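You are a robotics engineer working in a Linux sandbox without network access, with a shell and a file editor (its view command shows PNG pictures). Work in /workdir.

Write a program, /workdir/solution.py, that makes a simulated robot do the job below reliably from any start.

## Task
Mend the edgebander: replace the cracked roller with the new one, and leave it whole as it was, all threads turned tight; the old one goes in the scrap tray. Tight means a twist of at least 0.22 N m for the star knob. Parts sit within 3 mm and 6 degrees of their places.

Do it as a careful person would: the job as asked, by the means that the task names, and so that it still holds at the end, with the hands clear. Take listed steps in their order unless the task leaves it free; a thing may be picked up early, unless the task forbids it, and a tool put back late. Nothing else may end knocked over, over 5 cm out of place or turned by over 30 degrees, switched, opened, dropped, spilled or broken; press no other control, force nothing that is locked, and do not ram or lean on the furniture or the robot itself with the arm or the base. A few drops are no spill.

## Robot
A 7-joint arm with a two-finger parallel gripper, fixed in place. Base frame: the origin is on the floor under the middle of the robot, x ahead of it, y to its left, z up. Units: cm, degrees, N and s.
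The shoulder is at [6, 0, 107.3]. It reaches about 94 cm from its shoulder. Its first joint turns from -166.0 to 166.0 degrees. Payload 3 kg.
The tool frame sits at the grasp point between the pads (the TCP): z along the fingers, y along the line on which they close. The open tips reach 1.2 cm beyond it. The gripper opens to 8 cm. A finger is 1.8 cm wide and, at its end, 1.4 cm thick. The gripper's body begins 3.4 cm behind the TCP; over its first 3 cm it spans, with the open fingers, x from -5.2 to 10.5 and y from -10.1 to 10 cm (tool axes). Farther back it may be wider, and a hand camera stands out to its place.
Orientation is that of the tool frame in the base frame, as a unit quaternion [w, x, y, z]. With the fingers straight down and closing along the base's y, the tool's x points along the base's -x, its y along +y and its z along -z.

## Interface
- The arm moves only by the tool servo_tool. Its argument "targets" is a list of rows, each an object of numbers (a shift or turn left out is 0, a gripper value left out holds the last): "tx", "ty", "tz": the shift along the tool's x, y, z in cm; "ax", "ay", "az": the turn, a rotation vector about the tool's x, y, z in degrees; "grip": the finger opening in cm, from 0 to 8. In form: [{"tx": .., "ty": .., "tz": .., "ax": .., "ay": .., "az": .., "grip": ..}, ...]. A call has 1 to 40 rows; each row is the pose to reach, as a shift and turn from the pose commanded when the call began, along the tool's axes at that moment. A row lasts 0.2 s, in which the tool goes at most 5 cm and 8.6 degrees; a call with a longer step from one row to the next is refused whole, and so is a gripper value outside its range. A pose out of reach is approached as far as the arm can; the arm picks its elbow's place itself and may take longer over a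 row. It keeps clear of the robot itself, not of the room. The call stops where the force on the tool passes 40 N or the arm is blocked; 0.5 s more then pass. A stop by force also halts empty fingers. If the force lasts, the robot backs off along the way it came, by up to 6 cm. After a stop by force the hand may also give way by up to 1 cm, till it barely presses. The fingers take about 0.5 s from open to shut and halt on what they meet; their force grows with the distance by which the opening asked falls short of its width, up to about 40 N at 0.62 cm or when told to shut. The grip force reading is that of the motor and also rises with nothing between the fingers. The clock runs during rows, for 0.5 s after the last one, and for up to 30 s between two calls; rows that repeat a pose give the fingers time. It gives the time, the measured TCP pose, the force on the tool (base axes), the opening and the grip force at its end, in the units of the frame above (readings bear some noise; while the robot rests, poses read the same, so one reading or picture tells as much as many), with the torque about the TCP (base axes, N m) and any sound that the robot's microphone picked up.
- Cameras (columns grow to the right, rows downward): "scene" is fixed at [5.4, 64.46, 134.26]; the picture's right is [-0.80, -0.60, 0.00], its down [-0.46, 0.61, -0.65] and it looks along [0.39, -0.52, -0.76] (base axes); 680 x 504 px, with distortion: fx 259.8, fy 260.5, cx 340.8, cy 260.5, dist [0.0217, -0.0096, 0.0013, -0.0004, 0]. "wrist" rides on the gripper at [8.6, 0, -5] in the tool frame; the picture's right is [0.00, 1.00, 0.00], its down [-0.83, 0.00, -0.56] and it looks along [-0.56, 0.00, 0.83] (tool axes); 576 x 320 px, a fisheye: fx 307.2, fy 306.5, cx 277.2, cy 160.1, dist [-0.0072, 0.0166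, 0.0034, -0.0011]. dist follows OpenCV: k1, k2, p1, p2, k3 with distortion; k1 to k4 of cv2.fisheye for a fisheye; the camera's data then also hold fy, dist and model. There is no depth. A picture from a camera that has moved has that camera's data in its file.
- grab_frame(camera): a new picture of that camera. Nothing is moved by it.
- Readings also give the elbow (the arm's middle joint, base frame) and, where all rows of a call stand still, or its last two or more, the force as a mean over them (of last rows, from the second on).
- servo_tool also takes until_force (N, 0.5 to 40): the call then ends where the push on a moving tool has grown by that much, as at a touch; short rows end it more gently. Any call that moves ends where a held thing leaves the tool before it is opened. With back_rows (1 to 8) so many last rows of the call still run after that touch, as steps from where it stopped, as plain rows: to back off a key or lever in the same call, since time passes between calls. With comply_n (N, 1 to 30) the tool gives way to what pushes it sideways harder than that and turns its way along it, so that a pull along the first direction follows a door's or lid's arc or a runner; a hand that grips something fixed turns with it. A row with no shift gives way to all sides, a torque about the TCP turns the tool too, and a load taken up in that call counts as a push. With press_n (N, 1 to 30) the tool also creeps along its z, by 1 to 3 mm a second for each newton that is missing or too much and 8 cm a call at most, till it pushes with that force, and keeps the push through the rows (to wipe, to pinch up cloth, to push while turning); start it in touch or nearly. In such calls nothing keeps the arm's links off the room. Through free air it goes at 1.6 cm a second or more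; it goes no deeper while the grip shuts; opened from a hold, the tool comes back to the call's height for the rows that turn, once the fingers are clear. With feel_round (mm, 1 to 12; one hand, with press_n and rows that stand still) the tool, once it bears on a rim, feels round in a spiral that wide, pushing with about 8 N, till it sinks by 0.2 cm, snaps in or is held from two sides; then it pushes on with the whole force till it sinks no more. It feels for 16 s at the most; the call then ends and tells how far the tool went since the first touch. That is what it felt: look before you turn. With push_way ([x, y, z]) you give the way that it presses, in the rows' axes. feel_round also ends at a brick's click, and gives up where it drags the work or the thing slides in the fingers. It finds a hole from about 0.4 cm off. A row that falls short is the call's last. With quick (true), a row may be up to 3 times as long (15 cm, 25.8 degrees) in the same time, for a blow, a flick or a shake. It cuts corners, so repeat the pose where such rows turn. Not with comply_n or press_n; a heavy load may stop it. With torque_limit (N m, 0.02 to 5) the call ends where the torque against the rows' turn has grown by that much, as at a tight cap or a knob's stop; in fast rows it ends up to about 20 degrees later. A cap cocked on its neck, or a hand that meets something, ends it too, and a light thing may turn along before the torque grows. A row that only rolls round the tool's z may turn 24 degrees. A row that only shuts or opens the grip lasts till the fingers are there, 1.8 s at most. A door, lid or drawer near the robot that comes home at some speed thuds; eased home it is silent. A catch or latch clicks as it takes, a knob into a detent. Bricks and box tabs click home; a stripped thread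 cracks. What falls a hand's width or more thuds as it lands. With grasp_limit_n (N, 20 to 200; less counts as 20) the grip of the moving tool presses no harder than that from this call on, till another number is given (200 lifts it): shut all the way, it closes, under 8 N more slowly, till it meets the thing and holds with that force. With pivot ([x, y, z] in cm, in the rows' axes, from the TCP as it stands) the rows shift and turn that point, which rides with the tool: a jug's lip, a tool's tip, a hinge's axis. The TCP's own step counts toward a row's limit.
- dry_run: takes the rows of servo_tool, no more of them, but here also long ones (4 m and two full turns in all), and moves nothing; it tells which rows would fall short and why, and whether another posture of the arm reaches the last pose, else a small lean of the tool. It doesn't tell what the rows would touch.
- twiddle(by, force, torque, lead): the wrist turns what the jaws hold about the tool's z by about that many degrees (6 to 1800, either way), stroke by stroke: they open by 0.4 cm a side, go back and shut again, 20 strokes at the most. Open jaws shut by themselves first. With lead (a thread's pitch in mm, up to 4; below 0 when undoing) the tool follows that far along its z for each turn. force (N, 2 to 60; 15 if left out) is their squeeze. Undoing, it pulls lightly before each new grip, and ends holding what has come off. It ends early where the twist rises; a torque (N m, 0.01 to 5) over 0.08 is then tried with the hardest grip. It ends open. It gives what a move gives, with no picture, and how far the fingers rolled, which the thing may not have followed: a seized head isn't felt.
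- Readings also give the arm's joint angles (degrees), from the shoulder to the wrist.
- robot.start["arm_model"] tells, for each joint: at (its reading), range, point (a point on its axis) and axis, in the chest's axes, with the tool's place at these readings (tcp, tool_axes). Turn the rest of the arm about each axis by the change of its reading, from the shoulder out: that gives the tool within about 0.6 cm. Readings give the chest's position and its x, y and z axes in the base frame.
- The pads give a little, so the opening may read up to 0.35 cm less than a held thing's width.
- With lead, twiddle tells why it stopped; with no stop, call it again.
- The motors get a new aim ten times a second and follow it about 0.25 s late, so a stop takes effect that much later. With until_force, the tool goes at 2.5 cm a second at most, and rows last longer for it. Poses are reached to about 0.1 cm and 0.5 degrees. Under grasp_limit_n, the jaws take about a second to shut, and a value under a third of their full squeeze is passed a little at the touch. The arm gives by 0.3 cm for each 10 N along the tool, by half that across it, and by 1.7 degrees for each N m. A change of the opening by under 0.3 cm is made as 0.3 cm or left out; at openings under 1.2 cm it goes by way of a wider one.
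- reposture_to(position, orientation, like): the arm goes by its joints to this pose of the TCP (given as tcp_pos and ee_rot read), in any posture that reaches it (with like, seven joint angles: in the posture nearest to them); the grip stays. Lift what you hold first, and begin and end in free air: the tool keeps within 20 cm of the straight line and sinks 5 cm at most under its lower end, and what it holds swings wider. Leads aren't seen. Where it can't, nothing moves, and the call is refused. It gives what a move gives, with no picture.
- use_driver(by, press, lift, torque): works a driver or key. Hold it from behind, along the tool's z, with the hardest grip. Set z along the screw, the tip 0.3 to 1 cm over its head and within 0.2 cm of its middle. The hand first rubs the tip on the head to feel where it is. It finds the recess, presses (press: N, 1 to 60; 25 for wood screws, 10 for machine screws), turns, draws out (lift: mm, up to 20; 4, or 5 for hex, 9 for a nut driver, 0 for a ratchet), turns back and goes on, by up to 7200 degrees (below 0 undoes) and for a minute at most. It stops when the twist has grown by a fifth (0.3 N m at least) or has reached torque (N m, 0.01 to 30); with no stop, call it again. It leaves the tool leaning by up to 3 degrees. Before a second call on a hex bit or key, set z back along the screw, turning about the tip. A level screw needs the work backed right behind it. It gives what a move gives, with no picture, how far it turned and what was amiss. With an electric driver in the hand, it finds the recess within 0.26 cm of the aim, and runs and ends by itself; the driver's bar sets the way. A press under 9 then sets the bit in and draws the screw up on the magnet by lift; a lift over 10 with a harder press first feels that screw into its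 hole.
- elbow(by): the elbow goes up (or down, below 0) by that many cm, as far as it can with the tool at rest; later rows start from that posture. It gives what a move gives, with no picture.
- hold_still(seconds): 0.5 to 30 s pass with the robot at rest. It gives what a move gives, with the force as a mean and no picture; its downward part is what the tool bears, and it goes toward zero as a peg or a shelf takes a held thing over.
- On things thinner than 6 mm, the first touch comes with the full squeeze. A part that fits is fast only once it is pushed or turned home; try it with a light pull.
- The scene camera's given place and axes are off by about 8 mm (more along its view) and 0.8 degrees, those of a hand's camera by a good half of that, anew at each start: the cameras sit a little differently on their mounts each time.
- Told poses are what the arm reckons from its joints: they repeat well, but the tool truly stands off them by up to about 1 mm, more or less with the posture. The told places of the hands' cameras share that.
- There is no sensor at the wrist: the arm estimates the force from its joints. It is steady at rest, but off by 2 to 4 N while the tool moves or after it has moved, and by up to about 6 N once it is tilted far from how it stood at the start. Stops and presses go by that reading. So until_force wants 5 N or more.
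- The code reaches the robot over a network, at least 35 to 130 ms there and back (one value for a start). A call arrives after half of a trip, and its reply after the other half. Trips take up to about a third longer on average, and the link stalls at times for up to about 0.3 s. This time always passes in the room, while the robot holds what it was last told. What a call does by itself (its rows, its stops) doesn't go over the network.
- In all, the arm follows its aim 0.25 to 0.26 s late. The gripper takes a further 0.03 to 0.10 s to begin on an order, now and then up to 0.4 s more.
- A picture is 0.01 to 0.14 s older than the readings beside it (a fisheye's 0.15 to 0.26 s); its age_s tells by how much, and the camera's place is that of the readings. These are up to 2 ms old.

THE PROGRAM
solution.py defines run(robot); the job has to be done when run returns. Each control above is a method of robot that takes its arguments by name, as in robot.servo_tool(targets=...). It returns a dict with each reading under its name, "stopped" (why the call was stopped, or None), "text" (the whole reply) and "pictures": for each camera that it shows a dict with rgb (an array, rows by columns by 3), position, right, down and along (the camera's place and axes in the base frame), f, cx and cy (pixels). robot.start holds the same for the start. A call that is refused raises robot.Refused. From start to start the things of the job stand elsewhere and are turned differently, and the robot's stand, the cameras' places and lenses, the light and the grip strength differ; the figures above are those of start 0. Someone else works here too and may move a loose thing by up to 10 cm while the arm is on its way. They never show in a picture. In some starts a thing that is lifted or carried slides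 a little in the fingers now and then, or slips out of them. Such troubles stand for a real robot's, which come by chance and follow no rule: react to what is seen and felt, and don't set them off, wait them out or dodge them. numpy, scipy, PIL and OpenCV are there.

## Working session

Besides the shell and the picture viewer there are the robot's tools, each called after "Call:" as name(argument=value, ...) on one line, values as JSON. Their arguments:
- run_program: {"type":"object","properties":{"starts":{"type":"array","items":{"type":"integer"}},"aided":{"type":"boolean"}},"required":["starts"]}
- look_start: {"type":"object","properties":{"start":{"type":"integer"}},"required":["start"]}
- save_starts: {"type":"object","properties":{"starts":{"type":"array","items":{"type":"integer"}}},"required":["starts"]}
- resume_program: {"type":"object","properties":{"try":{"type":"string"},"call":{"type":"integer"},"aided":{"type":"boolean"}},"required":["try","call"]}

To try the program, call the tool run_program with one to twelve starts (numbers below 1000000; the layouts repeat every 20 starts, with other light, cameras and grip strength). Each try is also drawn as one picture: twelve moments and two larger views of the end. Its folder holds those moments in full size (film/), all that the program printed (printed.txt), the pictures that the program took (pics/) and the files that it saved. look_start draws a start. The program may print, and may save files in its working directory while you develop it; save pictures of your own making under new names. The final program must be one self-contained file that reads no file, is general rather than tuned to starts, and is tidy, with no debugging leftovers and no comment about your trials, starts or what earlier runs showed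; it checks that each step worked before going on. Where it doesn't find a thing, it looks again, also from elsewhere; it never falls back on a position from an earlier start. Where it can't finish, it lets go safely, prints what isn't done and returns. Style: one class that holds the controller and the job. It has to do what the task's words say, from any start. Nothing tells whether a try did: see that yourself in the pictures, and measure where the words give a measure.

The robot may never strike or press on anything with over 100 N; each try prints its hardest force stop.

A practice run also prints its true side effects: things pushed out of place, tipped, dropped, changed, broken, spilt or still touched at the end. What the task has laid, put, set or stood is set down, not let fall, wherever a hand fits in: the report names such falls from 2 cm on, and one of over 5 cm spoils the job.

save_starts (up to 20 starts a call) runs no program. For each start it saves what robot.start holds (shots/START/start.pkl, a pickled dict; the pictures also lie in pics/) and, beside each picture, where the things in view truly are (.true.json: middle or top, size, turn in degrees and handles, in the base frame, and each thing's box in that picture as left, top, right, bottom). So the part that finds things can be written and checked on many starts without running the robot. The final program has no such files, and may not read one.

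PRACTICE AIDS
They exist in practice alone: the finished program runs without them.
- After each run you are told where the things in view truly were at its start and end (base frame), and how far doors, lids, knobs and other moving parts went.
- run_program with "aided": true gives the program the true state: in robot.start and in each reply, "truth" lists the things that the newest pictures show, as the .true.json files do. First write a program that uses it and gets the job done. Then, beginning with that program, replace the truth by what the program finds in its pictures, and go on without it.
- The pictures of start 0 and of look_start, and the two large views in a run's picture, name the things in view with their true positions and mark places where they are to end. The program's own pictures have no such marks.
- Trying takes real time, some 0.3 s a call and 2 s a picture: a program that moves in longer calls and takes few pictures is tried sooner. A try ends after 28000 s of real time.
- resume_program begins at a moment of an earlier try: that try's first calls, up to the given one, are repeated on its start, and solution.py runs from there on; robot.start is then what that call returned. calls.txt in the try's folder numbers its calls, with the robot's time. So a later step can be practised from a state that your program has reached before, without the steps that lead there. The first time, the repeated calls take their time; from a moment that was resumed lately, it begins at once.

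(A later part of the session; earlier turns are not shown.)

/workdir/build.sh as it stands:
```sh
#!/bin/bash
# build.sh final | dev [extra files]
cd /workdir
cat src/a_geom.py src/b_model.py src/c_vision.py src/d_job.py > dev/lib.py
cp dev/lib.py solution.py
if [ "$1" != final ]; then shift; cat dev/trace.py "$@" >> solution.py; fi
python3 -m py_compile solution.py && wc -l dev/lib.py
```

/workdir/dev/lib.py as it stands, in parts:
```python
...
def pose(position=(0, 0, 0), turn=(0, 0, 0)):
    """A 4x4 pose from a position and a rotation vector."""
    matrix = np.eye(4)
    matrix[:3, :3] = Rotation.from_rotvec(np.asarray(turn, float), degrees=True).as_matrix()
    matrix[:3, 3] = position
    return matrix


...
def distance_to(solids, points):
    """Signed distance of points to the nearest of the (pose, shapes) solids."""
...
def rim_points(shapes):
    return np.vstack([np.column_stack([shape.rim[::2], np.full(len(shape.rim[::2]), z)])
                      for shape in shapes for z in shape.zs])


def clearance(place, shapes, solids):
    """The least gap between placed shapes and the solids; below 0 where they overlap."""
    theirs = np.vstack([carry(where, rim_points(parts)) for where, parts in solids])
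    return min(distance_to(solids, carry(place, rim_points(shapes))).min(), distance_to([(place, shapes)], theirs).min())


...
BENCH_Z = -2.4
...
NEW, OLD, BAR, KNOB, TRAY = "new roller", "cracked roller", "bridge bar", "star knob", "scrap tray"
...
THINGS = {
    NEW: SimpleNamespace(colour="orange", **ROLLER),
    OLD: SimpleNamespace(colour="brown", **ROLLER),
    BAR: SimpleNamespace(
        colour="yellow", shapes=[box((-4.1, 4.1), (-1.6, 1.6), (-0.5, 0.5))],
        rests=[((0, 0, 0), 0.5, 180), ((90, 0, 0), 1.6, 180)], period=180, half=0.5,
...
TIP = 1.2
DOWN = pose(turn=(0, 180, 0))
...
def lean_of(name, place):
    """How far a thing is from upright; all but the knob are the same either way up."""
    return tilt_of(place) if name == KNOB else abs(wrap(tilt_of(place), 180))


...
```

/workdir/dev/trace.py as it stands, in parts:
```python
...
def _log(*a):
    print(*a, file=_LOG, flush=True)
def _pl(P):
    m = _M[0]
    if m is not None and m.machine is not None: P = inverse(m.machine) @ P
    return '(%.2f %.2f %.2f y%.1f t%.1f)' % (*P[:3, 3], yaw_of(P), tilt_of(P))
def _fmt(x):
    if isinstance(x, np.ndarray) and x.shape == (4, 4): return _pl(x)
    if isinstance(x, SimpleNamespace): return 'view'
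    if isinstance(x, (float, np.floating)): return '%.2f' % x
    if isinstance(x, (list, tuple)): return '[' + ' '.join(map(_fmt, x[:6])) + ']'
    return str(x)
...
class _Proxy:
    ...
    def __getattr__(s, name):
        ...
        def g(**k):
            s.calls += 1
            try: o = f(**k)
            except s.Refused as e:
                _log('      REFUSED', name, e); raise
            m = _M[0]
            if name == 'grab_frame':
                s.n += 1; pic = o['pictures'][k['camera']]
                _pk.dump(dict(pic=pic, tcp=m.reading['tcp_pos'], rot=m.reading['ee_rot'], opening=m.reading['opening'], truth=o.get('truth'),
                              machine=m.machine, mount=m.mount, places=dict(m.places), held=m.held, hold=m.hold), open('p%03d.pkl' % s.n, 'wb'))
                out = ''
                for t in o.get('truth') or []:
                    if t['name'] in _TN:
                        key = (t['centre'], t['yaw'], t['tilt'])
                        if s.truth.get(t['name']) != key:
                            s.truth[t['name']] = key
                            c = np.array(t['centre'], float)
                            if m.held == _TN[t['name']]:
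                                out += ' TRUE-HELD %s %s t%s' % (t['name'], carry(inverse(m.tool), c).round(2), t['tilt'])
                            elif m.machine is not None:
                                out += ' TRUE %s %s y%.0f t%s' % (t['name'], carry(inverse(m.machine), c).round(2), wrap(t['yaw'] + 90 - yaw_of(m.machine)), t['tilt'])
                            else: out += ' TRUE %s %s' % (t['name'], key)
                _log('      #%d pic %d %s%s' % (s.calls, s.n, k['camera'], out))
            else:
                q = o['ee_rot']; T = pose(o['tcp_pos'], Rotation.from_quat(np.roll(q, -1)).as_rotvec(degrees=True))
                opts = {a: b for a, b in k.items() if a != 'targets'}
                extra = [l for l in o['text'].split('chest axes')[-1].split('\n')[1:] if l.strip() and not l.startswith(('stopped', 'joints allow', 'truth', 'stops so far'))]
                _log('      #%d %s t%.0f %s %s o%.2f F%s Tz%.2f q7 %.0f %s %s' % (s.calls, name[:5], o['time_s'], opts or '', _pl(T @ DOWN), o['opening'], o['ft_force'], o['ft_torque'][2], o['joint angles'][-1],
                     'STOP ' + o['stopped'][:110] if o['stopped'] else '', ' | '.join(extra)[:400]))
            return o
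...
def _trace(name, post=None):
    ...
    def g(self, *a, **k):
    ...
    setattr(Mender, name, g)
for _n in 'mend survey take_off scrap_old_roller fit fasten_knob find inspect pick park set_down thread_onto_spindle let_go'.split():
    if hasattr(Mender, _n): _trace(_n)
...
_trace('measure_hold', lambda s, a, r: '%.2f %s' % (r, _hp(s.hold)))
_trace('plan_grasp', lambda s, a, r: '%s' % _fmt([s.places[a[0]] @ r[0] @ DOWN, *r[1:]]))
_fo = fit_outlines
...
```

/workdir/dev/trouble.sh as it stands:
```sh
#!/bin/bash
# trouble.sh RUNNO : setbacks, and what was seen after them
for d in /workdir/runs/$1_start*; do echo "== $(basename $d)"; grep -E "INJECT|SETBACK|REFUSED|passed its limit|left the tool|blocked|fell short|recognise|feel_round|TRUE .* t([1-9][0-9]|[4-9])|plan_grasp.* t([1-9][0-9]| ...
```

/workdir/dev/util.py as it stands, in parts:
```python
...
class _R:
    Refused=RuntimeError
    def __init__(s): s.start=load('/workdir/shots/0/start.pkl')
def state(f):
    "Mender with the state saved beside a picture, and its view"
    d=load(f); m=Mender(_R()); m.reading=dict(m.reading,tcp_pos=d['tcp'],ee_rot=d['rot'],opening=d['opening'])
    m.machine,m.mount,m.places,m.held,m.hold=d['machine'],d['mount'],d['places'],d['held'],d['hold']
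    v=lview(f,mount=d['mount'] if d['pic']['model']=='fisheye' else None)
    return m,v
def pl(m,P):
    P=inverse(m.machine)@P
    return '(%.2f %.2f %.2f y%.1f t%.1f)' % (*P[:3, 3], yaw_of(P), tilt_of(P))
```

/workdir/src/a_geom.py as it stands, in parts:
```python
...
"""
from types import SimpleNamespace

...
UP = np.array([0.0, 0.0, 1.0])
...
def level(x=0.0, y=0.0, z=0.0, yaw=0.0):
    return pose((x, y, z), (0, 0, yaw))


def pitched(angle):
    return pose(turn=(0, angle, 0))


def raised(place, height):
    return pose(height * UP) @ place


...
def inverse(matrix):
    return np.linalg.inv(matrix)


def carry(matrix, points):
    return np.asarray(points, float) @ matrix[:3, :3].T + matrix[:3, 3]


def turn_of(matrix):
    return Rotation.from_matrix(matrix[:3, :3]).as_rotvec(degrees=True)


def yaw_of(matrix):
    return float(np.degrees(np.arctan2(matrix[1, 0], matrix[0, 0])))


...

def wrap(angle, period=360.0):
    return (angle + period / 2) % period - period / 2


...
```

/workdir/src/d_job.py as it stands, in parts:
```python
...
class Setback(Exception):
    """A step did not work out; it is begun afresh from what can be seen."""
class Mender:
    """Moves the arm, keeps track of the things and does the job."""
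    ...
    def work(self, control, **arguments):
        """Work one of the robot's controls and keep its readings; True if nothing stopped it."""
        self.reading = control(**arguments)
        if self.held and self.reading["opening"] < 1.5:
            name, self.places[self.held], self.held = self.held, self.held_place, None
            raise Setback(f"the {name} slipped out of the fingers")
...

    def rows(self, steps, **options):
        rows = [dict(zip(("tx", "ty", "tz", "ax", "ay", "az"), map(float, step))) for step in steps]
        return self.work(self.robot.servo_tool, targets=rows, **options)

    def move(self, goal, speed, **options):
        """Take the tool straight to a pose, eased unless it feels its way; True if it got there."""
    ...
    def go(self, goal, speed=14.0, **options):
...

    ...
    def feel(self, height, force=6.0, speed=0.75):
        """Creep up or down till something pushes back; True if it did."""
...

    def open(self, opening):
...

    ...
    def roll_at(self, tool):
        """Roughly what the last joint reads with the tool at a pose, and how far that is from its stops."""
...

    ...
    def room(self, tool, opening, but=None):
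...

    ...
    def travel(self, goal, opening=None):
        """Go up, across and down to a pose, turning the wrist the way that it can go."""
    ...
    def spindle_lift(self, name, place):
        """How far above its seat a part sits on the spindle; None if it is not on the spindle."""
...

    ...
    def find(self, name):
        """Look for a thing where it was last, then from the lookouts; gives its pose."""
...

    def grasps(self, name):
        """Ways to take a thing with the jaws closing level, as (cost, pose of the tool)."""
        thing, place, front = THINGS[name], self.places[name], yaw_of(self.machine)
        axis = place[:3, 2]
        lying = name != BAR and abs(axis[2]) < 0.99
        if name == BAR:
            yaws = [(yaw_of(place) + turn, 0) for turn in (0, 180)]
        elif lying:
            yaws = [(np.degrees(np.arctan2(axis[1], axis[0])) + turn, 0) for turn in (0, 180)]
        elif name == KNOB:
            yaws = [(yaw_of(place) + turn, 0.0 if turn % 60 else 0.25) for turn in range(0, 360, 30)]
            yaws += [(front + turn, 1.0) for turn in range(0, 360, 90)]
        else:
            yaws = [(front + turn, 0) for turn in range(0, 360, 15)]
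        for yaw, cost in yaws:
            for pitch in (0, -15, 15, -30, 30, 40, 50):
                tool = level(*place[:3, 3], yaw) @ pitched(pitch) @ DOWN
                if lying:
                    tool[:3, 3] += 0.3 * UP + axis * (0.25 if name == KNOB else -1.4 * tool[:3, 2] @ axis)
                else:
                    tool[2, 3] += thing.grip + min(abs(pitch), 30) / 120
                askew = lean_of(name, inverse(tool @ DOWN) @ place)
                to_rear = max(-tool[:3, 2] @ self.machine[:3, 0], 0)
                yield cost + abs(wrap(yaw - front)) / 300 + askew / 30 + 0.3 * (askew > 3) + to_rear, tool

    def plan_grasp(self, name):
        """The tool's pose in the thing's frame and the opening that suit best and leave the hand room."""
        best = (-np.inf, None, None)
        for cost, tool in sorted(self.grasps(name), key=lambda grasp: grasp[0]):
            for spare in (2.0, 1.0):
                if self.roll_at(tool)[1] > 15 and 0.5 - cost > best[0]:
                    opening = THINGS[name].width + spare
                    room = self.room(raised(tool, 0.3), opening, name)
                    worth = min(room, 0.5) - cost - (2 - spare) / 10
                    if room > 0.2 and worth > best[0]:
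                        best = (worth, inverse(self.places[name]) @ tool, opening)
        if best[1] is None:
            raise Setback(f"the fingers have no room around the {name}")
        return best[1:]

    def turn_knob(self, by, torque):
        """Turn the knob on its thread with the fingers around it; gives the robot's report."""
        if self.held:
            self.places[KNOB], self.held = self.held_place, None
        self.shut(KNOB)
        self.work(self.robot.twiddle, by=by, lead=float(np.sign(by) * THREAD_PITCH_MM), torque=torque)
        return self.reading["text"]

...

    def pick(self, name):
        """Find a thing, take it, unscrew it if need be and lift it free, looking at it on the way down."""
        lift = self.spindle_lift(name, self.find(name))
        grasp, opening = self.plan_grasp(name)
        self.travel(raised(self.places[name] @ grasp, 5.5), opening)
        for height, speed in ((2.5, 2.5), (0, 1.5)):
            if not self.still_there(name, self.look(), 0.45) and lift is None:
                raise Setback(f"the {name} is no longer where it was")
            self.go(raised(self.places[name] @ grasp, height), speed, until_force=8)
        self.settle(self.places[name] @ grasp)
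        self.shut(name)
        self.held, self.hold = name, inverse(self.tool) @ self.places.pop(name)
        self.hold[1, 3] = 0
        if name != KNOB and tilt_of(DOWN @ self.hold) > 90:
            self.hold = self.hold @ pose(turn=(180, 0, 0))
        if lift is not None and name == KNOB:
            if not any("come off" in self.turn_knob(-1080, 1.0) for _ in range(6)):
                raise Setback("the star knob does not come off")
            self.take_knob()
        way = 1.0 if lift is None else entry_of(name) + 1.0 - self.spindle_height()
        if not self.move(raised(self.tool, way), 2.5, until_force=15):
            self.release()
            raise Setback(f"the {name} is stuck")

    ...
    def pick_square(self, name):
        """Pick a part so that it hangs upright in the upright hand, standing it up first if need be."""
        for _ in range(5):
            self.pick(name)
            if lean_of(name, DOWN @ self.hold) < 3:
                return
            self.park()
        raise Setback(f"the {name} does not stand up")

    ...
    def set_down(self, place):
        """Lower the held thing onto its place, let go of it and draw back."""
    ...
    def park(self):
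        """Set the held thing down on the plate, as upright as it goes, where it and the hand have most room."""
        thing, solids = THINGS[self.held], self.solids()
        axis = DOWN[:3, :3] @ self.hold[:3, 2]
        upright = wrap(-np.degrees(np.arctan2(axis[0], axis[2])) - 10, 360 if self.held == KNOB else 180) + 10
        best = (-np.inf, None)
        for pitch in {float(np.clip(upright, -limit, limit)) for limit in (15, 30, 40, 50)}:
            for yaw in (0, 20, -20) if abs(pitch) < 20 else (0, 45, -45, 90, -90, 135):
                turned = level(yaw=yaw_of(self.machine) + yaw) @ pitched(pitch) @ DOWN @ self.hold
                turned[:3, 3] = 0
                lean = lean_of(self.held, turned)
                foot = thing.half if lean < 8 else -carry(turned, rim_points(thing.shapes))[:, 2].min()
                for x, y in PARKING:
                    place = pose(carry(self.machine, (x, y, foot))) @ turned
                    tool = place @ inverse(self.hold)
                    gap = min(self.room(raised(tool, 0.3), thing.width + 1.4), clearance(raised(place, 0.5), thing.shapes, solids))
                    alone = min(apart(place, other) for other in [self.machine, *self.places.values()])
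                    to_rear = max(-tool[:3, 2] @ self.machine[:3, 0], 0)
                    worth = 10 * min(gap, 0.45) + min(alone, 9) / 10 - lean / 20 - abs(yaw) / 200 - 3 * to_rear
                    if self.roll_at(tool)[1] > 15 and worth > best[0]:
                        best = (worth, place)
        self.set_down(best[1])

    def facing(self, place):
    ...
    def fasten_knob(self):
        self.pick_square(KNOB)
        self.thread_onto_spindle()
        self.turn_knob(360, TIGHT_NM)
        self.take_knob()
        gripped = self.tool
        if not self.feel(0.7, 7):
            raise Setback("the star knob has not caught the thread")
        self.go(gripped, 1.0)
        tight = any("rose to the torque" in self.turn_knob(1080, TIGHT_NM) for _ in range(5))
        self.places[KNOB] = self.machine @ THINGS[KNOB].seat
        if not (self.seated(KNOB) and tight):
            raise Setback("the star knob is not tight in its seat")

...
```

```bash
cd /workdir && python3 - <<'EOF'
p='src/a_geom.py'; s=open(p).read()
s=s.replace('''def wrap(angle''','''def as_rows(steps):
    return [dict(zip(("tx", "ty", "tz", "ax", "ay", "az"), map(float, step))) for step in steps]


def wrap(angle''')
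open(p,'w').write(s)
p='src/d_job.py'; s=open(p).read()
def rep(a,b):
    global s
    assert s.count(a)==1, (s.count(a), a)
    s=s.replace(a,b)
rep('''        rows = [dict(zip(("tx", "ty", "tz", "ax", "ay", "az"), map(float, step))) for step in steps]
        return self.work(self.robot.servo_tool, targets=rows, **options)
''','''        through = self.work(self.robot.servo_tool, targets=as_rows(steps), **options)
        if through and "out of reach" in self.reading["text"]:
            raise Setback("the arm does not reach")
        return through

    def reaches(self, goal):
        """Whether the arm gets to a pose; which way round the wrist turns is left to `travel`."""
        shift = inverse(self.tool) @ goal
        verdict = self.robot.dry_run(targets=as_rows([[*shift[:3, 3], *turn_of(shift)]]))["text"]
        return self.roll_at(goal)[1] > 15 and ("fall short" not in verdict or "joint 7" in verdict)
''')
rep('''            yaws = [(yaw_of(place) + turn, 0) for turn in (0, 180)]
        elif lying:''','''            yaws = [(yaw_of(place) + turn, 0) for turn in (0, 180)]
        elif lying:''')
rep('''        for yaw, cost in yaws:
            for pitch in (0, -15, 15, -30, 30, 40, 50):
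                tool = level(*place[:3, 3], yaw) @ pitched(pitch) @ DOWN
                if lying:
                    tool[:3, 3] += 0.3 * UP + axis * (0.25 if name == KNOB else -1.4 * tool[:3, 2] @ axis)
                else:
                    tool[2, 3] += thing.grip + min(abs(pitch), 30) / 120
                askew = lean_of(name, inverse(tool @ DOWN) @ place)
                to_rear = max(-tool[:3, 2] @ self.machine[:3, 0], 0)
                yield cost + abs(wrap(yaw - front)) / 300 + askew / 30 + 0.3 * (askew > 3) + to_rear, tool
''','''        offsets = (0, -2, 2, -3.2, 3.2) if name == BAR else (0,)
        for (yaw, cost), pitch, offset in product(yaws, (0, -15, 15, -30, 30, 40, 50), offsets):
            tool = level(*carry(place, (offset, 0, 0)), yaw) @ pitched(pitch) @ DOWN
            if lying:
                tool[:3, 3] += 0.3 * UP + axis * (0.25 if name == KNOB else -1.4 * tool[:3, 2] @ axis)
            else:
                tool[2, 3] += thing.grip * abs(axis[2]) ** 2 + min(abs(pitch), 30) / 120
            askew = lean_of(name, inverse(tool @ DOWN) @ place) + 8 * abs(offset)
            to_rear = max(-tool[:3, 2] @ self.machine[:3, 0], 0)
            yield cost + abs(wrap(yaw - front)) / 300 + askew / 30 + 0.3 * (askew > 3) + to_rear, tool
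''')
rep('''                if self.roll_at(tool)[1] > 15 and 0.5 - cost > best[0]:
''','''                if 0.5 - cost > best[0]:
''')
rep('''                    if room > 0.2 and worth > best[0]:
''','''                    if room > 0.2 and worth > best[0] and self.reaches(tool):
''')
rep('''        best = (-np.inf, None)
        for pitch in {''','''        choices = []
        for pitch in {''')
rep('''                    if self.roll_at(tool)[1] > 15 and worth > best[0]:
                        best = (worth, place)
        self.set_down(best[1])
''','''                    choices.append((worth, place))
        for _, place in sorted(choices, key=lambda choice: -choice[0]):
            if self.reaches(raised(place, -0.8) @ inverse(self.hold)):
                return self.set_down(place)
        raise Setback(f"there is no place for the {self.held}")
''')
rep('''    def pick(self, name):''','''    def knob_is_fast(self):
        """Try the gripped knob with a light pull; if it is loose, it comes along."""
        gripped = self.tool
        fast = self.feel(0.7, 7)
        if fast:
            self.go(gripped, 1.0)
        return fast

    def pick(self, name):''')
rep('''        if lift is not None and name == KNOB:
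''','''        if name == KNOB and lift is not None and (lift < 0.3 or self.knob_is_fast()):
''')
rep('''        gripped = self.tool
        if not self.feel(0.7, 7):
            raise Setback("the star knob has not caught the thread")
        self.go(gripped, 1.0)
''','''        if not self.knob_is_fast():
            raise Setback("the star knob has not caught the thread")
''')
rep('''            if lean_of(name, DOWN @ self.hold) < 3:
''','''            if lean_of(name, DOWN @ self.hold) < 3 and abs(self.hold[0, 3]) < 1:
''')
open(p,'w').write(s)
p='src/a_geom.py'; s=open(p).read()
rep('from types import','from itertools import product\nfrom types import')
open(p,'w').write(s)
p='dev/trace.py'; s=open(p).read()
rep('''            if name == 'grab_frame':''','''            if name == 'dry_run':
                s.calls += 0
                if 'every row' not in o['text']: _log('      dry', o['text'][:120])
            elif name == 'grab_frame':''')
open(p,'w').write(s)
p='dev/util.py'; s=open(p).read()
rep('''    def __init__(s): s.start''','''    def dry_run(s, **k): return {'text': 'every row is in reach'}
    def __init__(s): s.start''')
open(p,'w').write(s)
EOF
./build.sh dev; cd dev; cat > t9.py <<'EOF'
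from util import *
import time
for run,n in (('014_start18',27),('014_start16',32)):
    m,v=state(sorted(glob.glob('/workdir/runs/%s/p0*.pkl'%run))[-1])
    print({k:pl(m,P) for k,P in m.places.items()})
    t=time.time()
    try: g,o=m.plan_grasp(BAR); print(pl(m,m.places[BAR]@g@DOWN),o)
    except Setback as e: print(e)
    print(time.time()-t)
    best=sorted(((m.room(raised(T,.3),4.2,BAR),pl(m,T@DOWN)) for c,T in m.grasps(BAR)),reverse=True)[:3]; print(best)
EOF
python3 t9.py
```

```text
1072 dev/lib.py
{'cracked roller': '(0.00 0.00 2.50 y0.0 t0.0)', 'new roller': '(-11.46 7.82 -0.32 y-45.0 t0.0)', 'scrap tray': '(0.64 40.11 -1.02 y89.7 t0.0)', 'star knob': '(-6.23 -9.64 1.12 y-30.2 t0.3)', 'bridge bar': '(-1.41 3.44 1.41 y5.9 t44.0)'}
(-4.60 3.11 2.15 y5.9 t30.0) 5.2
0.31726527214050293
[(np.float64(0.7726539456322326), '(-4.60 3.11 2.15 y5.9 t30.0)'), (np.float64(0.7726539456322326), '(-4.60 3.11 2.15 y-174.1 t30.0)'), (np.float64(0.6653978233699355), '(-4.60 3.11 2.03 y-174.1 t15.0)')]
{'cracked roller': '(0.00 0.00 2.50 y0.0 t0.0)', 'new roller': '(-10.92 9.30 -0.28 y-45.0 t0.0)', 'scrap tray': '(-0.27 36.07 -1.03 y100.1 t0.0)', 'star knob': '(-6.19 -9.32 1.12 y30.1 t0.4)', 'bridge bar': '(11.49 4.00 -1.97 y77.0 t0.0)'}
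the fingers have no room around the bridge bar
0.9353363513946533
[(np.float64(-0.4244428941167673), '(12.21 7.12 -0.82 y-103.0 t30.0)'), (np.float64(-0.4317427609036901), '(12.21 7.12 -0.94 y77.0 t15.0)'), (np.float64(-0.4317427609036901), '(12.21 7.12 -0.94 y-103.0 t15.0)')]
```

Call:
run_program(starts=[100,101,102,103,104,105,106,107,108,109,110,111], aided=true)

```text
start 100: the program ran to its end; ended at 660 s after 229 calls; force stops 0; side effects: none; picture: runs/017_start100/film.png
truly, at the start (base frame, cm): roller middle [14.8, 56.3, 76.1], turned -36.0 degrees; bridge bar middle [40.4, 46.0, 81.6], turned -45.0 degrees; star knob middle [38.6, 44.3, 83.2], turned -45.0 degrees; cracked roller middle [38.6, 44.3, 78.9], turned -45.0 degrees; scrap top [21.0, 65.1, 74.4], turned 125.0 degrees; scrap tray middle [21.0, 65.1, 75.4], turned 125.0 degrees; edgebander leaflet middle [48.4, 73.8, 87.3], turned -27.0 degrees; screw foot middle [48.3, 24.5, 75.6], turned -45.0 degrees; screw foot middle [54.3, 30.5, 75.6], turned -45.0 degrees
truly, at the end (base frame, cm): roller middle [38.6, 44.3, 78.9], turned -35.0 degrees; bridge bar middle [40.4, 46.0, 81.6], turned -45.0 degrees; star knob middle [38.6, 44.3, 83.2], turned 69.0 degrees; cracked roller middle [21.1, 65.2, 76.5], turned -45.0 degrees; scrap top [21.0, 65.1, 74.4], turned 125.0 degrees; scrap tray middle [21.0, 65.1, 75.4], turned 125.0 degrees; edgebander leaflet middle [48.4, 73.8, 87.3], turned -27.0 degrees
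The edgebander is mended.

start 101: the program ran to its end; ended at 681 s after 232 calls; force stops 0; side effects: none; picture: runs/017_start101/film.png
truly, at the start (base frame, cm): roller middle [12.5, 42.8, 76.1], turned -105.0 degrees; bridge bar middle [36.8, 35.4, 81.6], turned -45.0 degrees; star knob middle [35.1, 33.7, 83.2], turned -45.0 degrees; cracked roller middle [35.1, 33.7, 78.9], turned -45.0 degrees; scrap top [7.1, 62.2, 74.4], turned -45.0 degrees; screw foot middle [56.8, 26.0, 75.6], turned -45.0 degrees; screw foot middle [50.8, 19.9, 75.6], turned -45.0 degrees; screw foot middle [62.8, 32.0, 75.6], turned -45.0 degrees; edgebander leaflet middle [37.1, 76.5, 87.3], turned -35.0 degrees; screw foot middle [44.8, 13.9, 75.6], turned -45.0 degrees
truly, at the end (base frame, cm): roller middle [35.1, 33.6, 78.9], turned -90.0 degrees; bridge bar middle [36.8, 35.4, 81.6], turned -45.0 degrees; star knob middle [35.1, 33.7, 83.2], turned 73.0 degrees; cracked roller middle [7.2, 62.4, 76.5], turned -45.0 degrees; scrap top [7.1, 62.2, 74.4], turned -45.0 degrees; scrap tray middle [7.1, 62.2, 75.4], turned -45.0 degrees; edgebander leaflet middle [37.1, 76.5, 87.3], turned -35.0 degrees
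The edgebander is mended.

start 102: the program ran to its end; ended at 654 s after 214 calls; force stops 0; side effects: none; picture: runs/017_start102/film.png
truly, at the start (base frame, cm): roller middle [26.0, 51.9, 76.1], turned 153.0 degrees; bridge bar middle [47.4, 39.0, 81.6], turned -45.0 degrees; star knob middle [45.7, 37.2, 83.2], turned -45.0 degrees; cracked roller middle [45.7, 37.2, 78.9], turned -45.0 degrees; scrap top [17.7, 65.8, 74.4], turned -45.0 degrees; edgebander leaflet middle [59.2, 61.2, 87.3], turned -56.0 degrees; scrap tray middle [17.7, 65.8, 75.4], turned -45.0 degrees; screw foot middle [55.4, 17.5, 75.6], turned -45.0 degrees
truly, at the end (base frame, cm): roller middle [45.7, 37.2, 78.9], turned 152.0 degrees; bridge bar middle [47.4, 38.9, 81.6], turned -45.0 degrees; star knob middle [45.7, 37.2, 83.2], turned 73.0 degrees; cracked roller middle [18.0, 66.1, 76.5], turned -45.0 degrees; scrap top [17.7, 65.8, 74.4], turned -45.0 degrees; scrap tray middle [17.7, 65.8, 75.4], turned -45.0 degrees; edgebander leaflet middle [59.2, 61.2, 87.3], turned -56.0 degrees
The edgebander is mended.

start 103: the program ran to its end; ended at 654 s after 219 calls; force stops 0; side effects: none; picture: runs/017_start103/film.png
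truly, at the start (base frame, cm): roller middle [14.6, 43.3, 76.1], turned -104.0 degrees; bridge bar middle [40.4, 39.0, 81.6], turned -45.0 degrees; star knob middle [38.6, 37.2, 83.2], turned -45.0 degrees; cracked roller middle [38.6, 37.2, 78.9], turned -45.0 degrees; scrap top [12.7, 56.7, 74.4], turned -124.0 degrees; scrap tray middle [12.7, 56.7, 75.4], turned -124.0 degrees
truly, at the end (base frame, cm): roller middle [38.6, 37.2, 78.9], turned -104.0 degrees; bridge bar middle [40.4, 38.9, 81.6], turned -45.0 degrees; star knob middle [38.6, 37.2, 83.2], turned 74.0 degrees; cracked roller middle [12.8, 56.8, 76.5], turned -45.0 degrees; scrap top [12.7, 56.7, 74.4], turned -124.0 degrees; scrap tray middle [12.7, 56.7, 75.4], turned -124.0 degrees; edgebander leaflet middle [46.2, 68.5, 87.3], turned -43.0 degrees
The edgebander is mended.

start 104: the program ran to its end; ended at 701 s after 252 calls; force stops 0; side effects: none; picture: runs/017_start104/film.png
truly, at the start (base frame, cm): roller middle [53.2, -29.0, 76.1], turned 127.0 degrees; bridge bar middle [35.4, -43.9, 81.6], turned -135.0 degrees; star knob middle [33.7, -42.1, 83.2], turned -135.0 degrees; cracked roller middle [33.7, -42.1, 78.9], turned -135.0 degrees; scrap top [62.2, -14.1, 74.4], turned -135.0 degrees; screw foot middle [13.9, -51.8, 75.6], turned -135.0 degrees; screw foot middle [19.9, -57.8, 75.6], turned -135.0 degrees; screw foot middle [26.0, -63.9, 75.6], turned -135.0 degrees; scrap tray middle [62.2, -14.1, 75.4], turned -135.0 degrees
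truly, at the end (base frame, cm): roller middle [33.7, -42.1, 78.9], turned 123.0 degrees; bridge bar middle [35.4, -43.9, 81.6], turned -135.0 degrees; star knob middle [33.7, -42.1, 83.2], turned -21.0 degrees; cracked roller middle [62.6, -14.6, 76.5], turned -135.0 degrees; scrap top [62.2, -14.1, 74.4], turned -135.0 degrees; scrap tray middle [62.2, -14.1, 75.4], turned -135.0 degrees; edgebander leaflet middle [73.8, -46.5, 87.3], turned -116.0 degrees
Setback in the step 'fit the new roller': the new roller slipped out of the fingers.
The edgebander is mended.

start 105: the program ran to its end; ended at 693 s after 244 calls; force stops 0; side effects: none; picture: runs/017_start105/film.png
truly, at the start (base frame, cm): roller middle [24.3, 54.0, 76.1], turned -152.0 degrees; bridge bar middle [47.4, 46.1, 81.6], turned -45.0 degrees; star knob middle [45.7, 44.3, 83.2], turned -45.0 degrees; cracked roller middle [45.7, 44.3, 78.9], turned -45.0 degrees; scrap top [15.9, 63.4, 74.4], turned 171.0 degrees; scrap tray middle [15.9, 63.4, 75.4], turned 171.0 degrees
truly, at the end (base frame, cm): roller middle [45.7, 44.3, 78.9], turned -122.0 degrees; bridge bar middle [47.4, 46.0, 81.6], turned -45.0 degrees; star knob middle [45.7, 44.3, 83.2], turned 70.0 degrees; cracked roller middle [15.9, 63.5, 76.5], turned -45.0 degrees; scrap top [15.9, 63.5, 74.4], turned 171.0 degrees; scrap tray middle [15.9, 63.5, 75.4], turned 171.0 degrees
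The edgebander is mended.

start 106: the program ran to its end; ended at 661 s after 228 calls; force stops 0; side effects: none; picture: runs/017_start106/film.png
truly, at the start (base frame, cm): roller middle [23.1, 58.7, 76.1], turned -168.0 degrees; bridge bar middle [43.9, 42.5, 81.6], turned -45.0 degrees; star knob middle [42.1, 40.7, 83.2], turned -45.0 degrees; cracked roller middle [42.1, 40.7, 78.9], turned -45.0 degrees; scrap top [14.1, 69.3, 74.4], turned -45.0 degrees
truly, at the end (base frame, cm): roller middle [42.1, 40.7, 78.9], turned -169.0 degrees; bridge bar middle [43.9, 42.5, 81.6], turned -45.0 degrees; star knob middle [42.1, 40.7, 83.2], turned 71.0 degrees; cracked roller middle [14.4, 69.5, 76.5], turned -45.0 degrees; scrap top [14.1, 69.3, 74.4], turned -45.0 degrees; scrap tray middle [14.1, 69.3, 75.4], turned -45.0 degrees; edgebander leaflet middle [36.8, 76.4, 87.3], turned -50.0 degrees
The edgebander is mended.

start 107: the program ran to its end; ended at 675 s after 231 calls; force stops 0; side effects: none; picture: runs/017_start107/film.png
truly, at the start (base frame, cm): roller middle [29.4, 49.7, 76.1], turned -14.0 degrees; bridge bar middle [51.0, 35.4, 81.6], turned -45.0 degrees; star knob middle [49.2, 33.7, 83.2], turned -45.0 degrees; cracked roller middle [49.2, 33.7, 78.9], turned -45.0 degrees; scrap top [21.2, 62.2, 74.4], turned -45.0 degrees; edgebander leaflet middle [55.5, 59.0, 87.3], turned -43.0 degrees; scrap tray middle [21.2, 62.2, 75.4], turned -45.0 degrees
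truly, at the end (base frame, cm): roller middle [49.2, 33.7, 78.9], turned -14.0 degrees; bridge bar middle [51.0, 35.5, 81.6], turned -45.0 degrees; star knob middle [49.2, 33.7, 83.2], turned 69.0 degrees; cracked roller middle [21.5, 62.5, 76.5], turned -45.0 degrees; scrap top [21.2, 62.3, 74.4], turned -45.0 degrees; scrap tray middle [21.2, 62.3, 75.4], turned -45.0 degrees; edgebander leaflet middle [55.5, 59.0, 87.3], turned -43.0 degrees
The edgebander is mended.

start 108: the program ran to its end; ended at 672 s after 224 calls; force stops 0; side effects: none; picture: runs/017_start108/film.png
truly, at the start (base frame, cm): roller middle [60.2, 17.1, 76.1], turned 44.0 degrees; bridge bar middle [66.1, -11.0, 81.6], turned -90.0 degrees; star knob middle [63.6, -11.0, 83.2], turned -90.0 degrees; cracked roller middle [63.6, -11.0, 78.9], turned -90.0 degrees; scrap top [64.0, 29.0, 74.4], turned -90.0 degrees; screw foot middle [56.5, -31.8, 75.6], turned -90.0 degrees; screw foot middle [65.0, -31.8, 75.6], turned -90.0 degrees; leg socket middle [56.5, -40.2, 75.7], turned -96.0 degrees; leg socket middle [65.0, -40.2, 75.7], turned -92.0 degrees; screw foot middle [73.5, -31.8, 75.6], turned -90.0 degrees; leg socket middle [73.5, -40.2, 75.7], turned -88.0 degrees; screw foot middle [82.0, -31.8, 75.6], turned -90.0 degrees
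truly, at the end (base frame, cm): roller middle [63.6, -11.0, 78.9], turned 45.0 degrees; bridge bar middle [66.1, -11.0, 81.6], turned -90.0 degrees; star knob middle [63.6, -11.0, 83.2], turned 28.0 degrees; cracked roller middle [64.4, 29.0, 76.5], turned -90.0 degrees; scrap top [64.0, 29.0, 74.4], turned -90.0 degrees; scrap tray middle [64.0, 29.0, 75.4], turned -90.0 degrees; edgebander leaflet middle [97.8, 19.1, 87.3], turned -84.0 degrees
The edgebander is mended.

start 109: the program ran to its end; ended at 669 s after 233 calls; force stops 0; side effects: none; picture: runs/017_start109/film.png
truly, at the start (base frame, cm): roller middle [39.7, 58.5, 76.1], turned -85.0 degrees; bridge bar middle [54.5, 39.0, 81.6], turned -45.0 degrees; star knob middle [52.8, 37.2, 83.2], turned -45.0 degrees; cracked roller middle [52.8, 37.2, 78.9], turned -45.0 degrees; scrap top [24.7, 65.8, 74.4], turned -45.0 degrees; screw foot middle [62.4, 17.5, 75.6], turned -45.0 degrees
truly, at the end (base frame, cm): roller middle [52.7, 37.2, 78.9], turned -84.0 degrees; bridge bar middle [54.5, 38.9, 81.6], turned -45.0 degrees; star knob middle [52.7, 37.2, 83.2], turned 74.0 degrees; cracked roller middle [25.0, 65.9, 76.5], turned -45.0 degrees; scrap top [24.8, 65.8, 74.4], turned -45.0 degrees; scrap tray middle [24.8, 65.8, 75.4], turned -45.0 degrees; edgebander leaflet middle [54.6, 73.6, 87.3], turned -38.0 degrees
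The edgebander is mended.

start 110: the program ran to its end; ended at 714 s after 252 calls; force stops 0; side effects: none; picture: runs/017_start110/film.png
truly, at the start (base frame, cm): roller middle [39.7, 67.9, 76.1], turned -3.0 degrees; bridge bar middle [47.4, 46.1, 81.6], turned -45.0 degrees; star knob middle [45.7, 44.3, 83.2], turned -45.0 degrees; cracked roller middle [45.7, 44.3, 78.9], turned -45.0 degrees; scrap top [17.6, 72.8, 74.4], turned -45.0 degrees; scrap tray middle [17.6, 72.8, 75.4], turned -45.0 degrees
truly, at the end (base frame, cm): roller middle [45.7, 44.3, 78.9], turned 0.0 degrees; bridge bar middle [47.4, 46.1, 81.6], turned -45.0 degrees; star knob middle [45.7, 44.3, 83.2], turned 132.0 degrees; cracked roller middle [17.9, 73.3, 76.5], turned -44.0 degrees; scrap top [17.6, 72.8, 74.4], turned -45.0 degrees; scrap tray middle [17.6, 72.8, 75.4], turned -45.0 degrees; edgebander leaflet middle [58.5, 77.2, 87.3], turned -32.0 degrees
Setback in the step 'fit the new roller': the new roller slipped out of the fingers.
The edgebander is mended.

start 111: the program ran to its end; ended at 727 s after 266 calls; force stops 0; side effects: none; picture: runs/017_start111/film.png
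truly, at the start (base frame, cm): roller middle [-0.5, 56.4, 76.1], turned 128.0 degrees; bridge bar middle [33.3, 39.0, 81.6], turned -45.0 degrees; star knob middle [31.5, 37.2, 83.2], turned -45.0 degrees; cracked roller middle [31.5, 37.2, 78.9], turned -45.0 degrees; scrap top [3.5, 65.8, 74.4], turned -45.0 degrees; scrap tray middle [3.5, 65.8, 75.4], turned -45.0 degrees
truly, at the end (base frame, cm): roller middle [31.5, 37.2, 78.9], turned 143.0 degrees; bridge bar middle [33.3, 39.0, 81.6], turned -45.0 degrees; star knob middle [31.5, 37.2, 83.2], turned 127.0 degrees; cracked roller middle [3.8, 66.0, 76.5], turned -45.0 degrees; scrap top [3.5, 65.8, 74.4], turned -45.0 degrees; scrap tray middle [3.5, 65.8, 75.4], turned -45.0 degrees; edgebander leaflet middle [41.2, 70.5, 87.3], turned -62.0 degrees
Setback in the step 'take off the bridge bar': the bridge bar slipped out of the fingers.
Setback in the step 'fit the new roller': the new roller is no longer where it was.
The edgebander is mended.
```

```bash
cd /workdir; for s in 104 110 111; do echo "== $s"; grep -B5 -A9 -m1 "SETBACK" runs/017_start$s/log.txt | cut -c1-175 | grep -E "servo|TRUE|SETB|recogn"; done; dev/trouble.sh 017 150 | grep -v "^==" | head -40; grep -h "TRUE-HELD" runs/017_start*/log.txt | awk '{print $(NF-1)}' | tr '\n' ' '
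```

```text
== 104
      #145 servo t393  (4.41 23.23 1.16 y-0.1 t0.1) o6.23 F[1.5, -0.3, 2.3] Tz0.02 q7 32  
      #146 servo t395  (4.43 23.21 1.17 y-0.1 t0.3) o4.18 F[1.3, -0.1, 2.1] Tz0.01 q7 32  
      #147 servo t397 {'until_force': 15} (4.41 23.22 2.09 y-0.1 t0.3) o4.18 F[2.6, -0.2, -0.3] Tz-0.08 q7 31  
      #148 servo t398  (4.36 23.14 8.14 y-0.1 t0.1) o0.00 F[0.8, 0.7, 1.8] Tz-0.03 q7 27 STOP stopped in row 6: the held thing left the tool; the commanded pose is now the mea
SETBACK in thread_onto_spindle : the new roller slipped out of the fingers
      #149 servo t400  (4.32 23.15 10.98 y0.0 t0.1) o0.00 F[0.7, 3.2, 1.4] Tz0.08 q7 25  
      #150 servo t401  (4.31 23.16 14.70 y-0.1 t0.1) o0.00 F[-0.2, -0.3, 0.3] Tz0.07 q7 22  
      #151 servo t403  (4.31 23.16 14.69 y0.0 t0.1) o6.99 F[-0.2, -0.3, 0.5] Tz0.07 q7 22  
      #152 pic 37 wrist TRUE roller [ 4.42 23.3  -0.42] y-101 t0
== 110
      #144 servo t395 {'until_force': 8} (12.44 20.93 1.18 y-0.2 t0.1) o6.22 F[-0.3, 1.9, -0.1] Tz0.12 q7 27  
      #145 servo t397  (12.42 20.92 1.20 y-0.2 t0.3) o4.10 F[-1.1, 0.7, 2.6] Tz0.18 q7 27  
      #146 servo t398 {'until_force': 15} (12.43 21.01 2.21 y-0.2 t0.1) o4.10 F[-0.6, 1.6, -2.2] Tz-0.19 q7 27  
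      #147 servo t401  (12.43 20.93 11.36 y-0.2 t0.2) o0.00 F[0.1, 1.5, -1.2] Tz0.02 q7 26 STOP stopped in row 10: the held thing left the tool; the commanded pose is now the 
SETBACK in thread_onto_spindle : the new roller slipped out of the fingers
      #148 servo t402  (12.43 20.94 14.56 y-0.2 t0.2) o0.00 F[-1.6, 0.8, -1.8] Tz-0.03 q7 26  
      #149 servo t404  (12.44 20.94 17.86 y-0.2 t0.2) o0.00 F[-2.4, 1.6, -2.1] Tz-0.20 q7 26  
      #150 servo t405  (12.44 20.94 17.85 y-0.2 t0.2) o7.00 F[-2.4, 1.5, -2.0] Tz-0.20 q7 26  
      #151 pic 37 wrist TRUE roller [12.38 22.31 -0.33] y45 t0
== 111
      #87 servo t303  (2.45 0.09 6.03 y0.2 t0.0) o5.23 F[-0.2, 0.5, -0.4] Tz0.24 q7 -20  
      #88 servo t304  (2.45 -0.06 6.15 y0.2 t0.0) o5.23 F[-0.4, 0.7, -0.7] Tz0.14 q7 -20  
      #89 servo t305  (2.52 0.01 6.05 y0.2 t0.0) o5.23 F[-0.8, 0.2, -0.4] Tz0.08 q7 -21  
      #90 servo t307  (2.52 0.01 6.05 y0.2 t0.1) o3.13 F[-0.7, 0.2, -0.4] Tz0.10 q7 -21  
      #91 servo t309 {'until_force': 15} (2.55 -0.05 9.12 y0.2 t0.0) o0.00 F[-0.2, 0.2, -0.4] Tz0.05 q7 -16 STOP stopped in row 8: the held thing left the tool; the commanded 
SETBACK in pick : the bridge bar slipped out of the fingers
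      #92 servo t310  (2.55 -0.02 11.11 y0.2 t0.0) o0.00 F[-1.2, -0.2, -0.1] Tz0.06 q7 -13  
      #93 servo t312  (2.52 0.00 16.27 y0.2 t0.0) o0.00 F[-1.2, 0.9, -1.0] Tz-0.08 q7 -5  
      #94 servo t313  (2.52 0.00 16.27 y0.2 t0.0) o6.99 F[-1.2, 0.9, -0.9] Tz-0.09 q7 -5  
#148 servo t398  (4.36 23.14 8.14 y-0.1 t0.1) o0.00 F[0.8, 0.7, 1.8] Tz-0.03 q7 27 STOP stopped in row 6: the held thing left the tool; the commanded 
SETBACK in thread_onto_spindle : the new roller slipped out of the fingers
recognise new roller (4.43 23.30 -0.30 y45.2 t0.0)
recognise new roller (4.43 23.27 -0.28 y45.2 t0.0)
recognise cracked roller (-7.39 34.64 0.11 y-45.2 t0.0)
recognise cracked roller (-7.36 34.70 0.13 y-45.2 t0.0)
#210 servo t480 {'press_n': 10, 'feel_round': 4} (0.11 0.08 8.43 y-0.2 t0.1) o3.04 F[0.3, -0.1, 0.7] Tz0.00 q7 16 STOP stopped in row 2: it sank and b
#147 servo t401  (12.43 20.93 11.36 y-0.2 t0.2) o0.00 F[0.1, 1.5, -1.2] Tz0.02 q7 26 STOP stopped in row 10: the held thing left the tool; the command
SETBACK in thread_onto_spindle : the new roller slipped out of the fingers
recognise new roller (12.36 22.33 -0.29 y-44.9 t0.0)
recognise new roller (12.34 22.39 -0.24 y-44.9 t0.0)
#234 servo t530 {'press_n': 10, 'feel_round': 4} (0.00 -0.05 8.80 y0.5 t0.6) o3.02 F[-0.2, 1.1, 1.0] Tz0.20 q7 11 STOP stopped in row 2: it sank and b
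#91 servo t309 {'until_force': 15} (2.55 -0.05 9.12 y0.2 t0.0) o0.00 F[-0.2, 0.2, -0.4] Tz0.05 q7 -16 STOP stopped in row 8: the held thing left the t
SETBACK in pick : the bridge bar slipped out of the fingers
recognise bridge bar (2.51 0.05 5.07 y-0.3 t0.0)
SETBACK in pick : the new roller is no longer where it was
recognise new roller (-10.88 31.42 -0.34 y-44.8 t0.0)
recognise new roller (-10.88 31.41 -0.26 y-44.8 t0.0)
1.53] 1.51] 0.85] 0.85] 1.52] 1.55] 0.87] 0.83] 1.47] ] 0.86] 0.81] 1.52] 1.58] 0.94] 0.88] 1.57] 1.63] 0.98] 0.93] 1.53] 1.41] 0.87] 0.82] 1.51] 1.57] 0.89] 0.89] 1.51] 1.54] 1.31] 0.86] ] 1.49] ] ] 1.57] 1.54] 0.94] 0.83] 1.41] 1.49] 0.87] 1.19] 1.57] 1.52] 1.27] 0.97] 
```

```bash
cd /workdir && python3 - <<'EOF'
p='src/d_job.py'; s=open(p).read()
def rep(a,b):
    global s
    assert s.count(a)==1, (s.count(a), a)
    s=s.replace(a,b)
rep('''    def grasps(self, name):
        """Ways to take a thing with the jaws closing level, as (cost, pose of the tool)."""
        thing, place, front = THINGS[name], self.places[name], yaw_of(self.machine)
        axis = place[:3, 2]
''','''    def grasps(self, name, place):
        """Ways to take a thing with the jaws closing level, as (cost, pose of the tool)."""
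        thing, axis, front = THINGS[name], place[:3, 2], yaw_of(self.machine)
''')
a=s.index('    def plan_grasp'); b=s.index('    def turn_knob')
s=s[:a]+'''    def plan_grasp(self, name, place):
        """The grasp that suits best and leaves the hand room: its worth, the tool in the thing's frame, the opening."""
        best = (-np.inf, None, None)
        for cost, tool in sorted(self.grasps(name, place), key=lambda grasp: grasp[0]):
            for spare in (2.0, 1.0):
                if 0.5 - cost > best[0]:
                    opening = THINGS[name].width + spare
                    room = self.room(raised(tool, 0.3), opening, name)
                    worth = min(room, 0.5) - cost - (2 - spare) / 10
                    if room > 0.2 and worth > best[0] and self.reaches(tool):
                        best = (worth, inverse(place) @ tool, opening)
        return best

    def draw_clear(self, name):
        """Draw a thing that the fingers cannot get round towards the open, with their shut tips on its top."""
        shapes, place, solids = THINGS[name].shapes, self.places[name], self.solids(name)
        heights = carry(place, rim_points(shapes))[:, 2]
        foot, top = (np.append(place[:2, 3], z) for z in (heights.min(), heights.max()))

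        def promise(shift):
            free = min(clearance(raised(pose(share * shift) @ place, 0.4), shapes, solids) for share in (0.5, 1))
            borne = distance_to(solids, foot + 1.3 * shift) < 0.4
            worth = self.plan_grasp(name, pose(shift) @ place)[0] if free > 0.1 else -np.inf
            return max(worth, -6) + 5 * min(free, 0.2) + 2 * borne

        def room(tool):
            return min(self.room(pose(share * shift) @ tool, 0, name) for share in (0, 1))

        front = yaw_of(self.machine)
        shift = max((level(yaw=front + turn)[:3, 0] * way for turn in range(0, 360, 45) for way in (1.8, 3.5)), key=promise)
        tools = [level(*top, front + turn) @ pitched(pitch) @ DOWN @ level(z=-TIP)
                 for pitch in (0, 15, -15) for turn in (0, 30, -30, 60, -60, 90, -90)]
        tool = next((tool for tool in tools if room(tool) > 0.3 and self.reaches(tool)), None)
        if tool is None:
            raise Setback(f"the fingers have no room at the {name}")
        self.travel(raised(tool, 1.5), 0.0)
        if self.feel(-3):
            self.move(pose(shift) @ self.tool, 1.5, press_n=8)
        self.go(raised(self.tool, 3), 5)

'''+s[b:]
rep('''        lift = self.spindle_lift(name, self.find(name))
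        grasp, opening = self.plan_grasp(name)
''','''        lift = self.spindle_lift(name, self.find(name))
        _, grasp, opening = self.plan_grasp(name, self.places[name])
        if grasp is None:
            self.draw_clear(name)
            raise Setback(f"the {name} lay too close to something")
''')
open(p,'w').write(s)
p='dev/trace.py'; s=open(p).read()
rep('''_trace('plan_grasp', lambda s, a, r: '%s' % _fmt([s.places[a[0]] @ r[0] @ DOWN, *r[1:]]))''','''_trace('plan_grasp', lambda s, a, r: None if a[1] is not s.places.get(a[0]) else 'none' if r[1] is None else '%s' % _fmt([a[1] @ r[1] @ DOWN, r[2]]))''')
rep("find inspect pick park","find inspect draw_clear pick park")
open(p,'w').write(s)
EOF
cat > dev/inject2.py <<'EOF'


# ================= development only: staged awkward places =================
_PLAN = {}
_CASES = {
    # part, place (u, v), floor, yaw of the hand, pitch, drop height
    0: [(BAR, (-5.2, 10), 0, 90, 0, 0.0), (NEW, (-13, 14), BENCH_Z, 0, 50, 0.6)],
    1: [(BAR, (11.4, 0), BENCH_Z, 90, 0, 1.0), (KNOB, (-6, -7), 0, 0, 50, 0.6)],
    2: [(OLD, (-6, 10), 0, 90, 50, 0.6), (KNOB, (-12, 10), BENCH_Z, 30, 50, 5)],
    3: [(NEW, (-12.5, 8), BENCH_Z, 90, 50, 0.6), (BAR, (-10.9, 8), BENCH_Z, 90, 0, 2.5)],
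    4: [(KNOB, (4, -7), 0, 0, 50, 4), (OLD, (4, -7), 0, 20, 50, 0.6)],
    5: [(KNOB, (-6, 6), 0, 60, 40, 7), (BAR, (4, -7), 0, 80, 30, 4)],
}
_pick0 = Mender.pick
def _pick(self, name):
    _pick0(self, name)
    if 'todo' not in _PLAN:
        import os
        _PLAN['todo'] = list(_CASES[_WHICH(self)])
        _log('INJECT plan', _PLAN['todo'], os.getcwd())
    for case in _PLAN['todo']:
        if case[0] == name:
            _PLAN['todo'].remove(case)
            _, (u, v), floor, yaw, pitch, drop = case
            turned = level(yaw=yaw_of(self.machine) + yaw) @ pitched(pitch) @ DOWN @ self.hold
            turned[:3, 3] = 0
            foot = -carry(turned, rim_points(THINGS[name].shapes))[:, 2].min()
            tool = pose(carry(self.machine, (u, v, floor + foot + drop + 0.15))) @ turned @ inverse(self.hold)
            while self.room(tool, self.reading['opening'] + 1) < 0.25: tool = raised(tool, 0.2)
            self.travel(tool)
            _log('INJECT drop of', name, _pl(self.held_place))
            self.places[name] = self.held_place
            self.open(self.reading['opening'] + 1)
            raise Setback('staged drop')
Mender.pick = _pick
_XY = {(38.6, 44.3): 0, (35.1, 33.7): 1, (45.7, 37.2): 2, (38.6, 37.2): 3, (33.7, -42.1): 4, (45.7, 44.3): 5}
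def _WHICH(m):
    return _XY[min(_XY, key=lambda k: np.hypot(*(m.machine[:2, 3] - k)))]
EOF
./build.sh dev dev/inject2.py; sed -i 's/INJECT|SETBACK|REFUSED/INJECT|SETBACK|draw_clear|dry |REFUSED/' dev/trouble.sh
```

```text
1099 dev/lib.py
```

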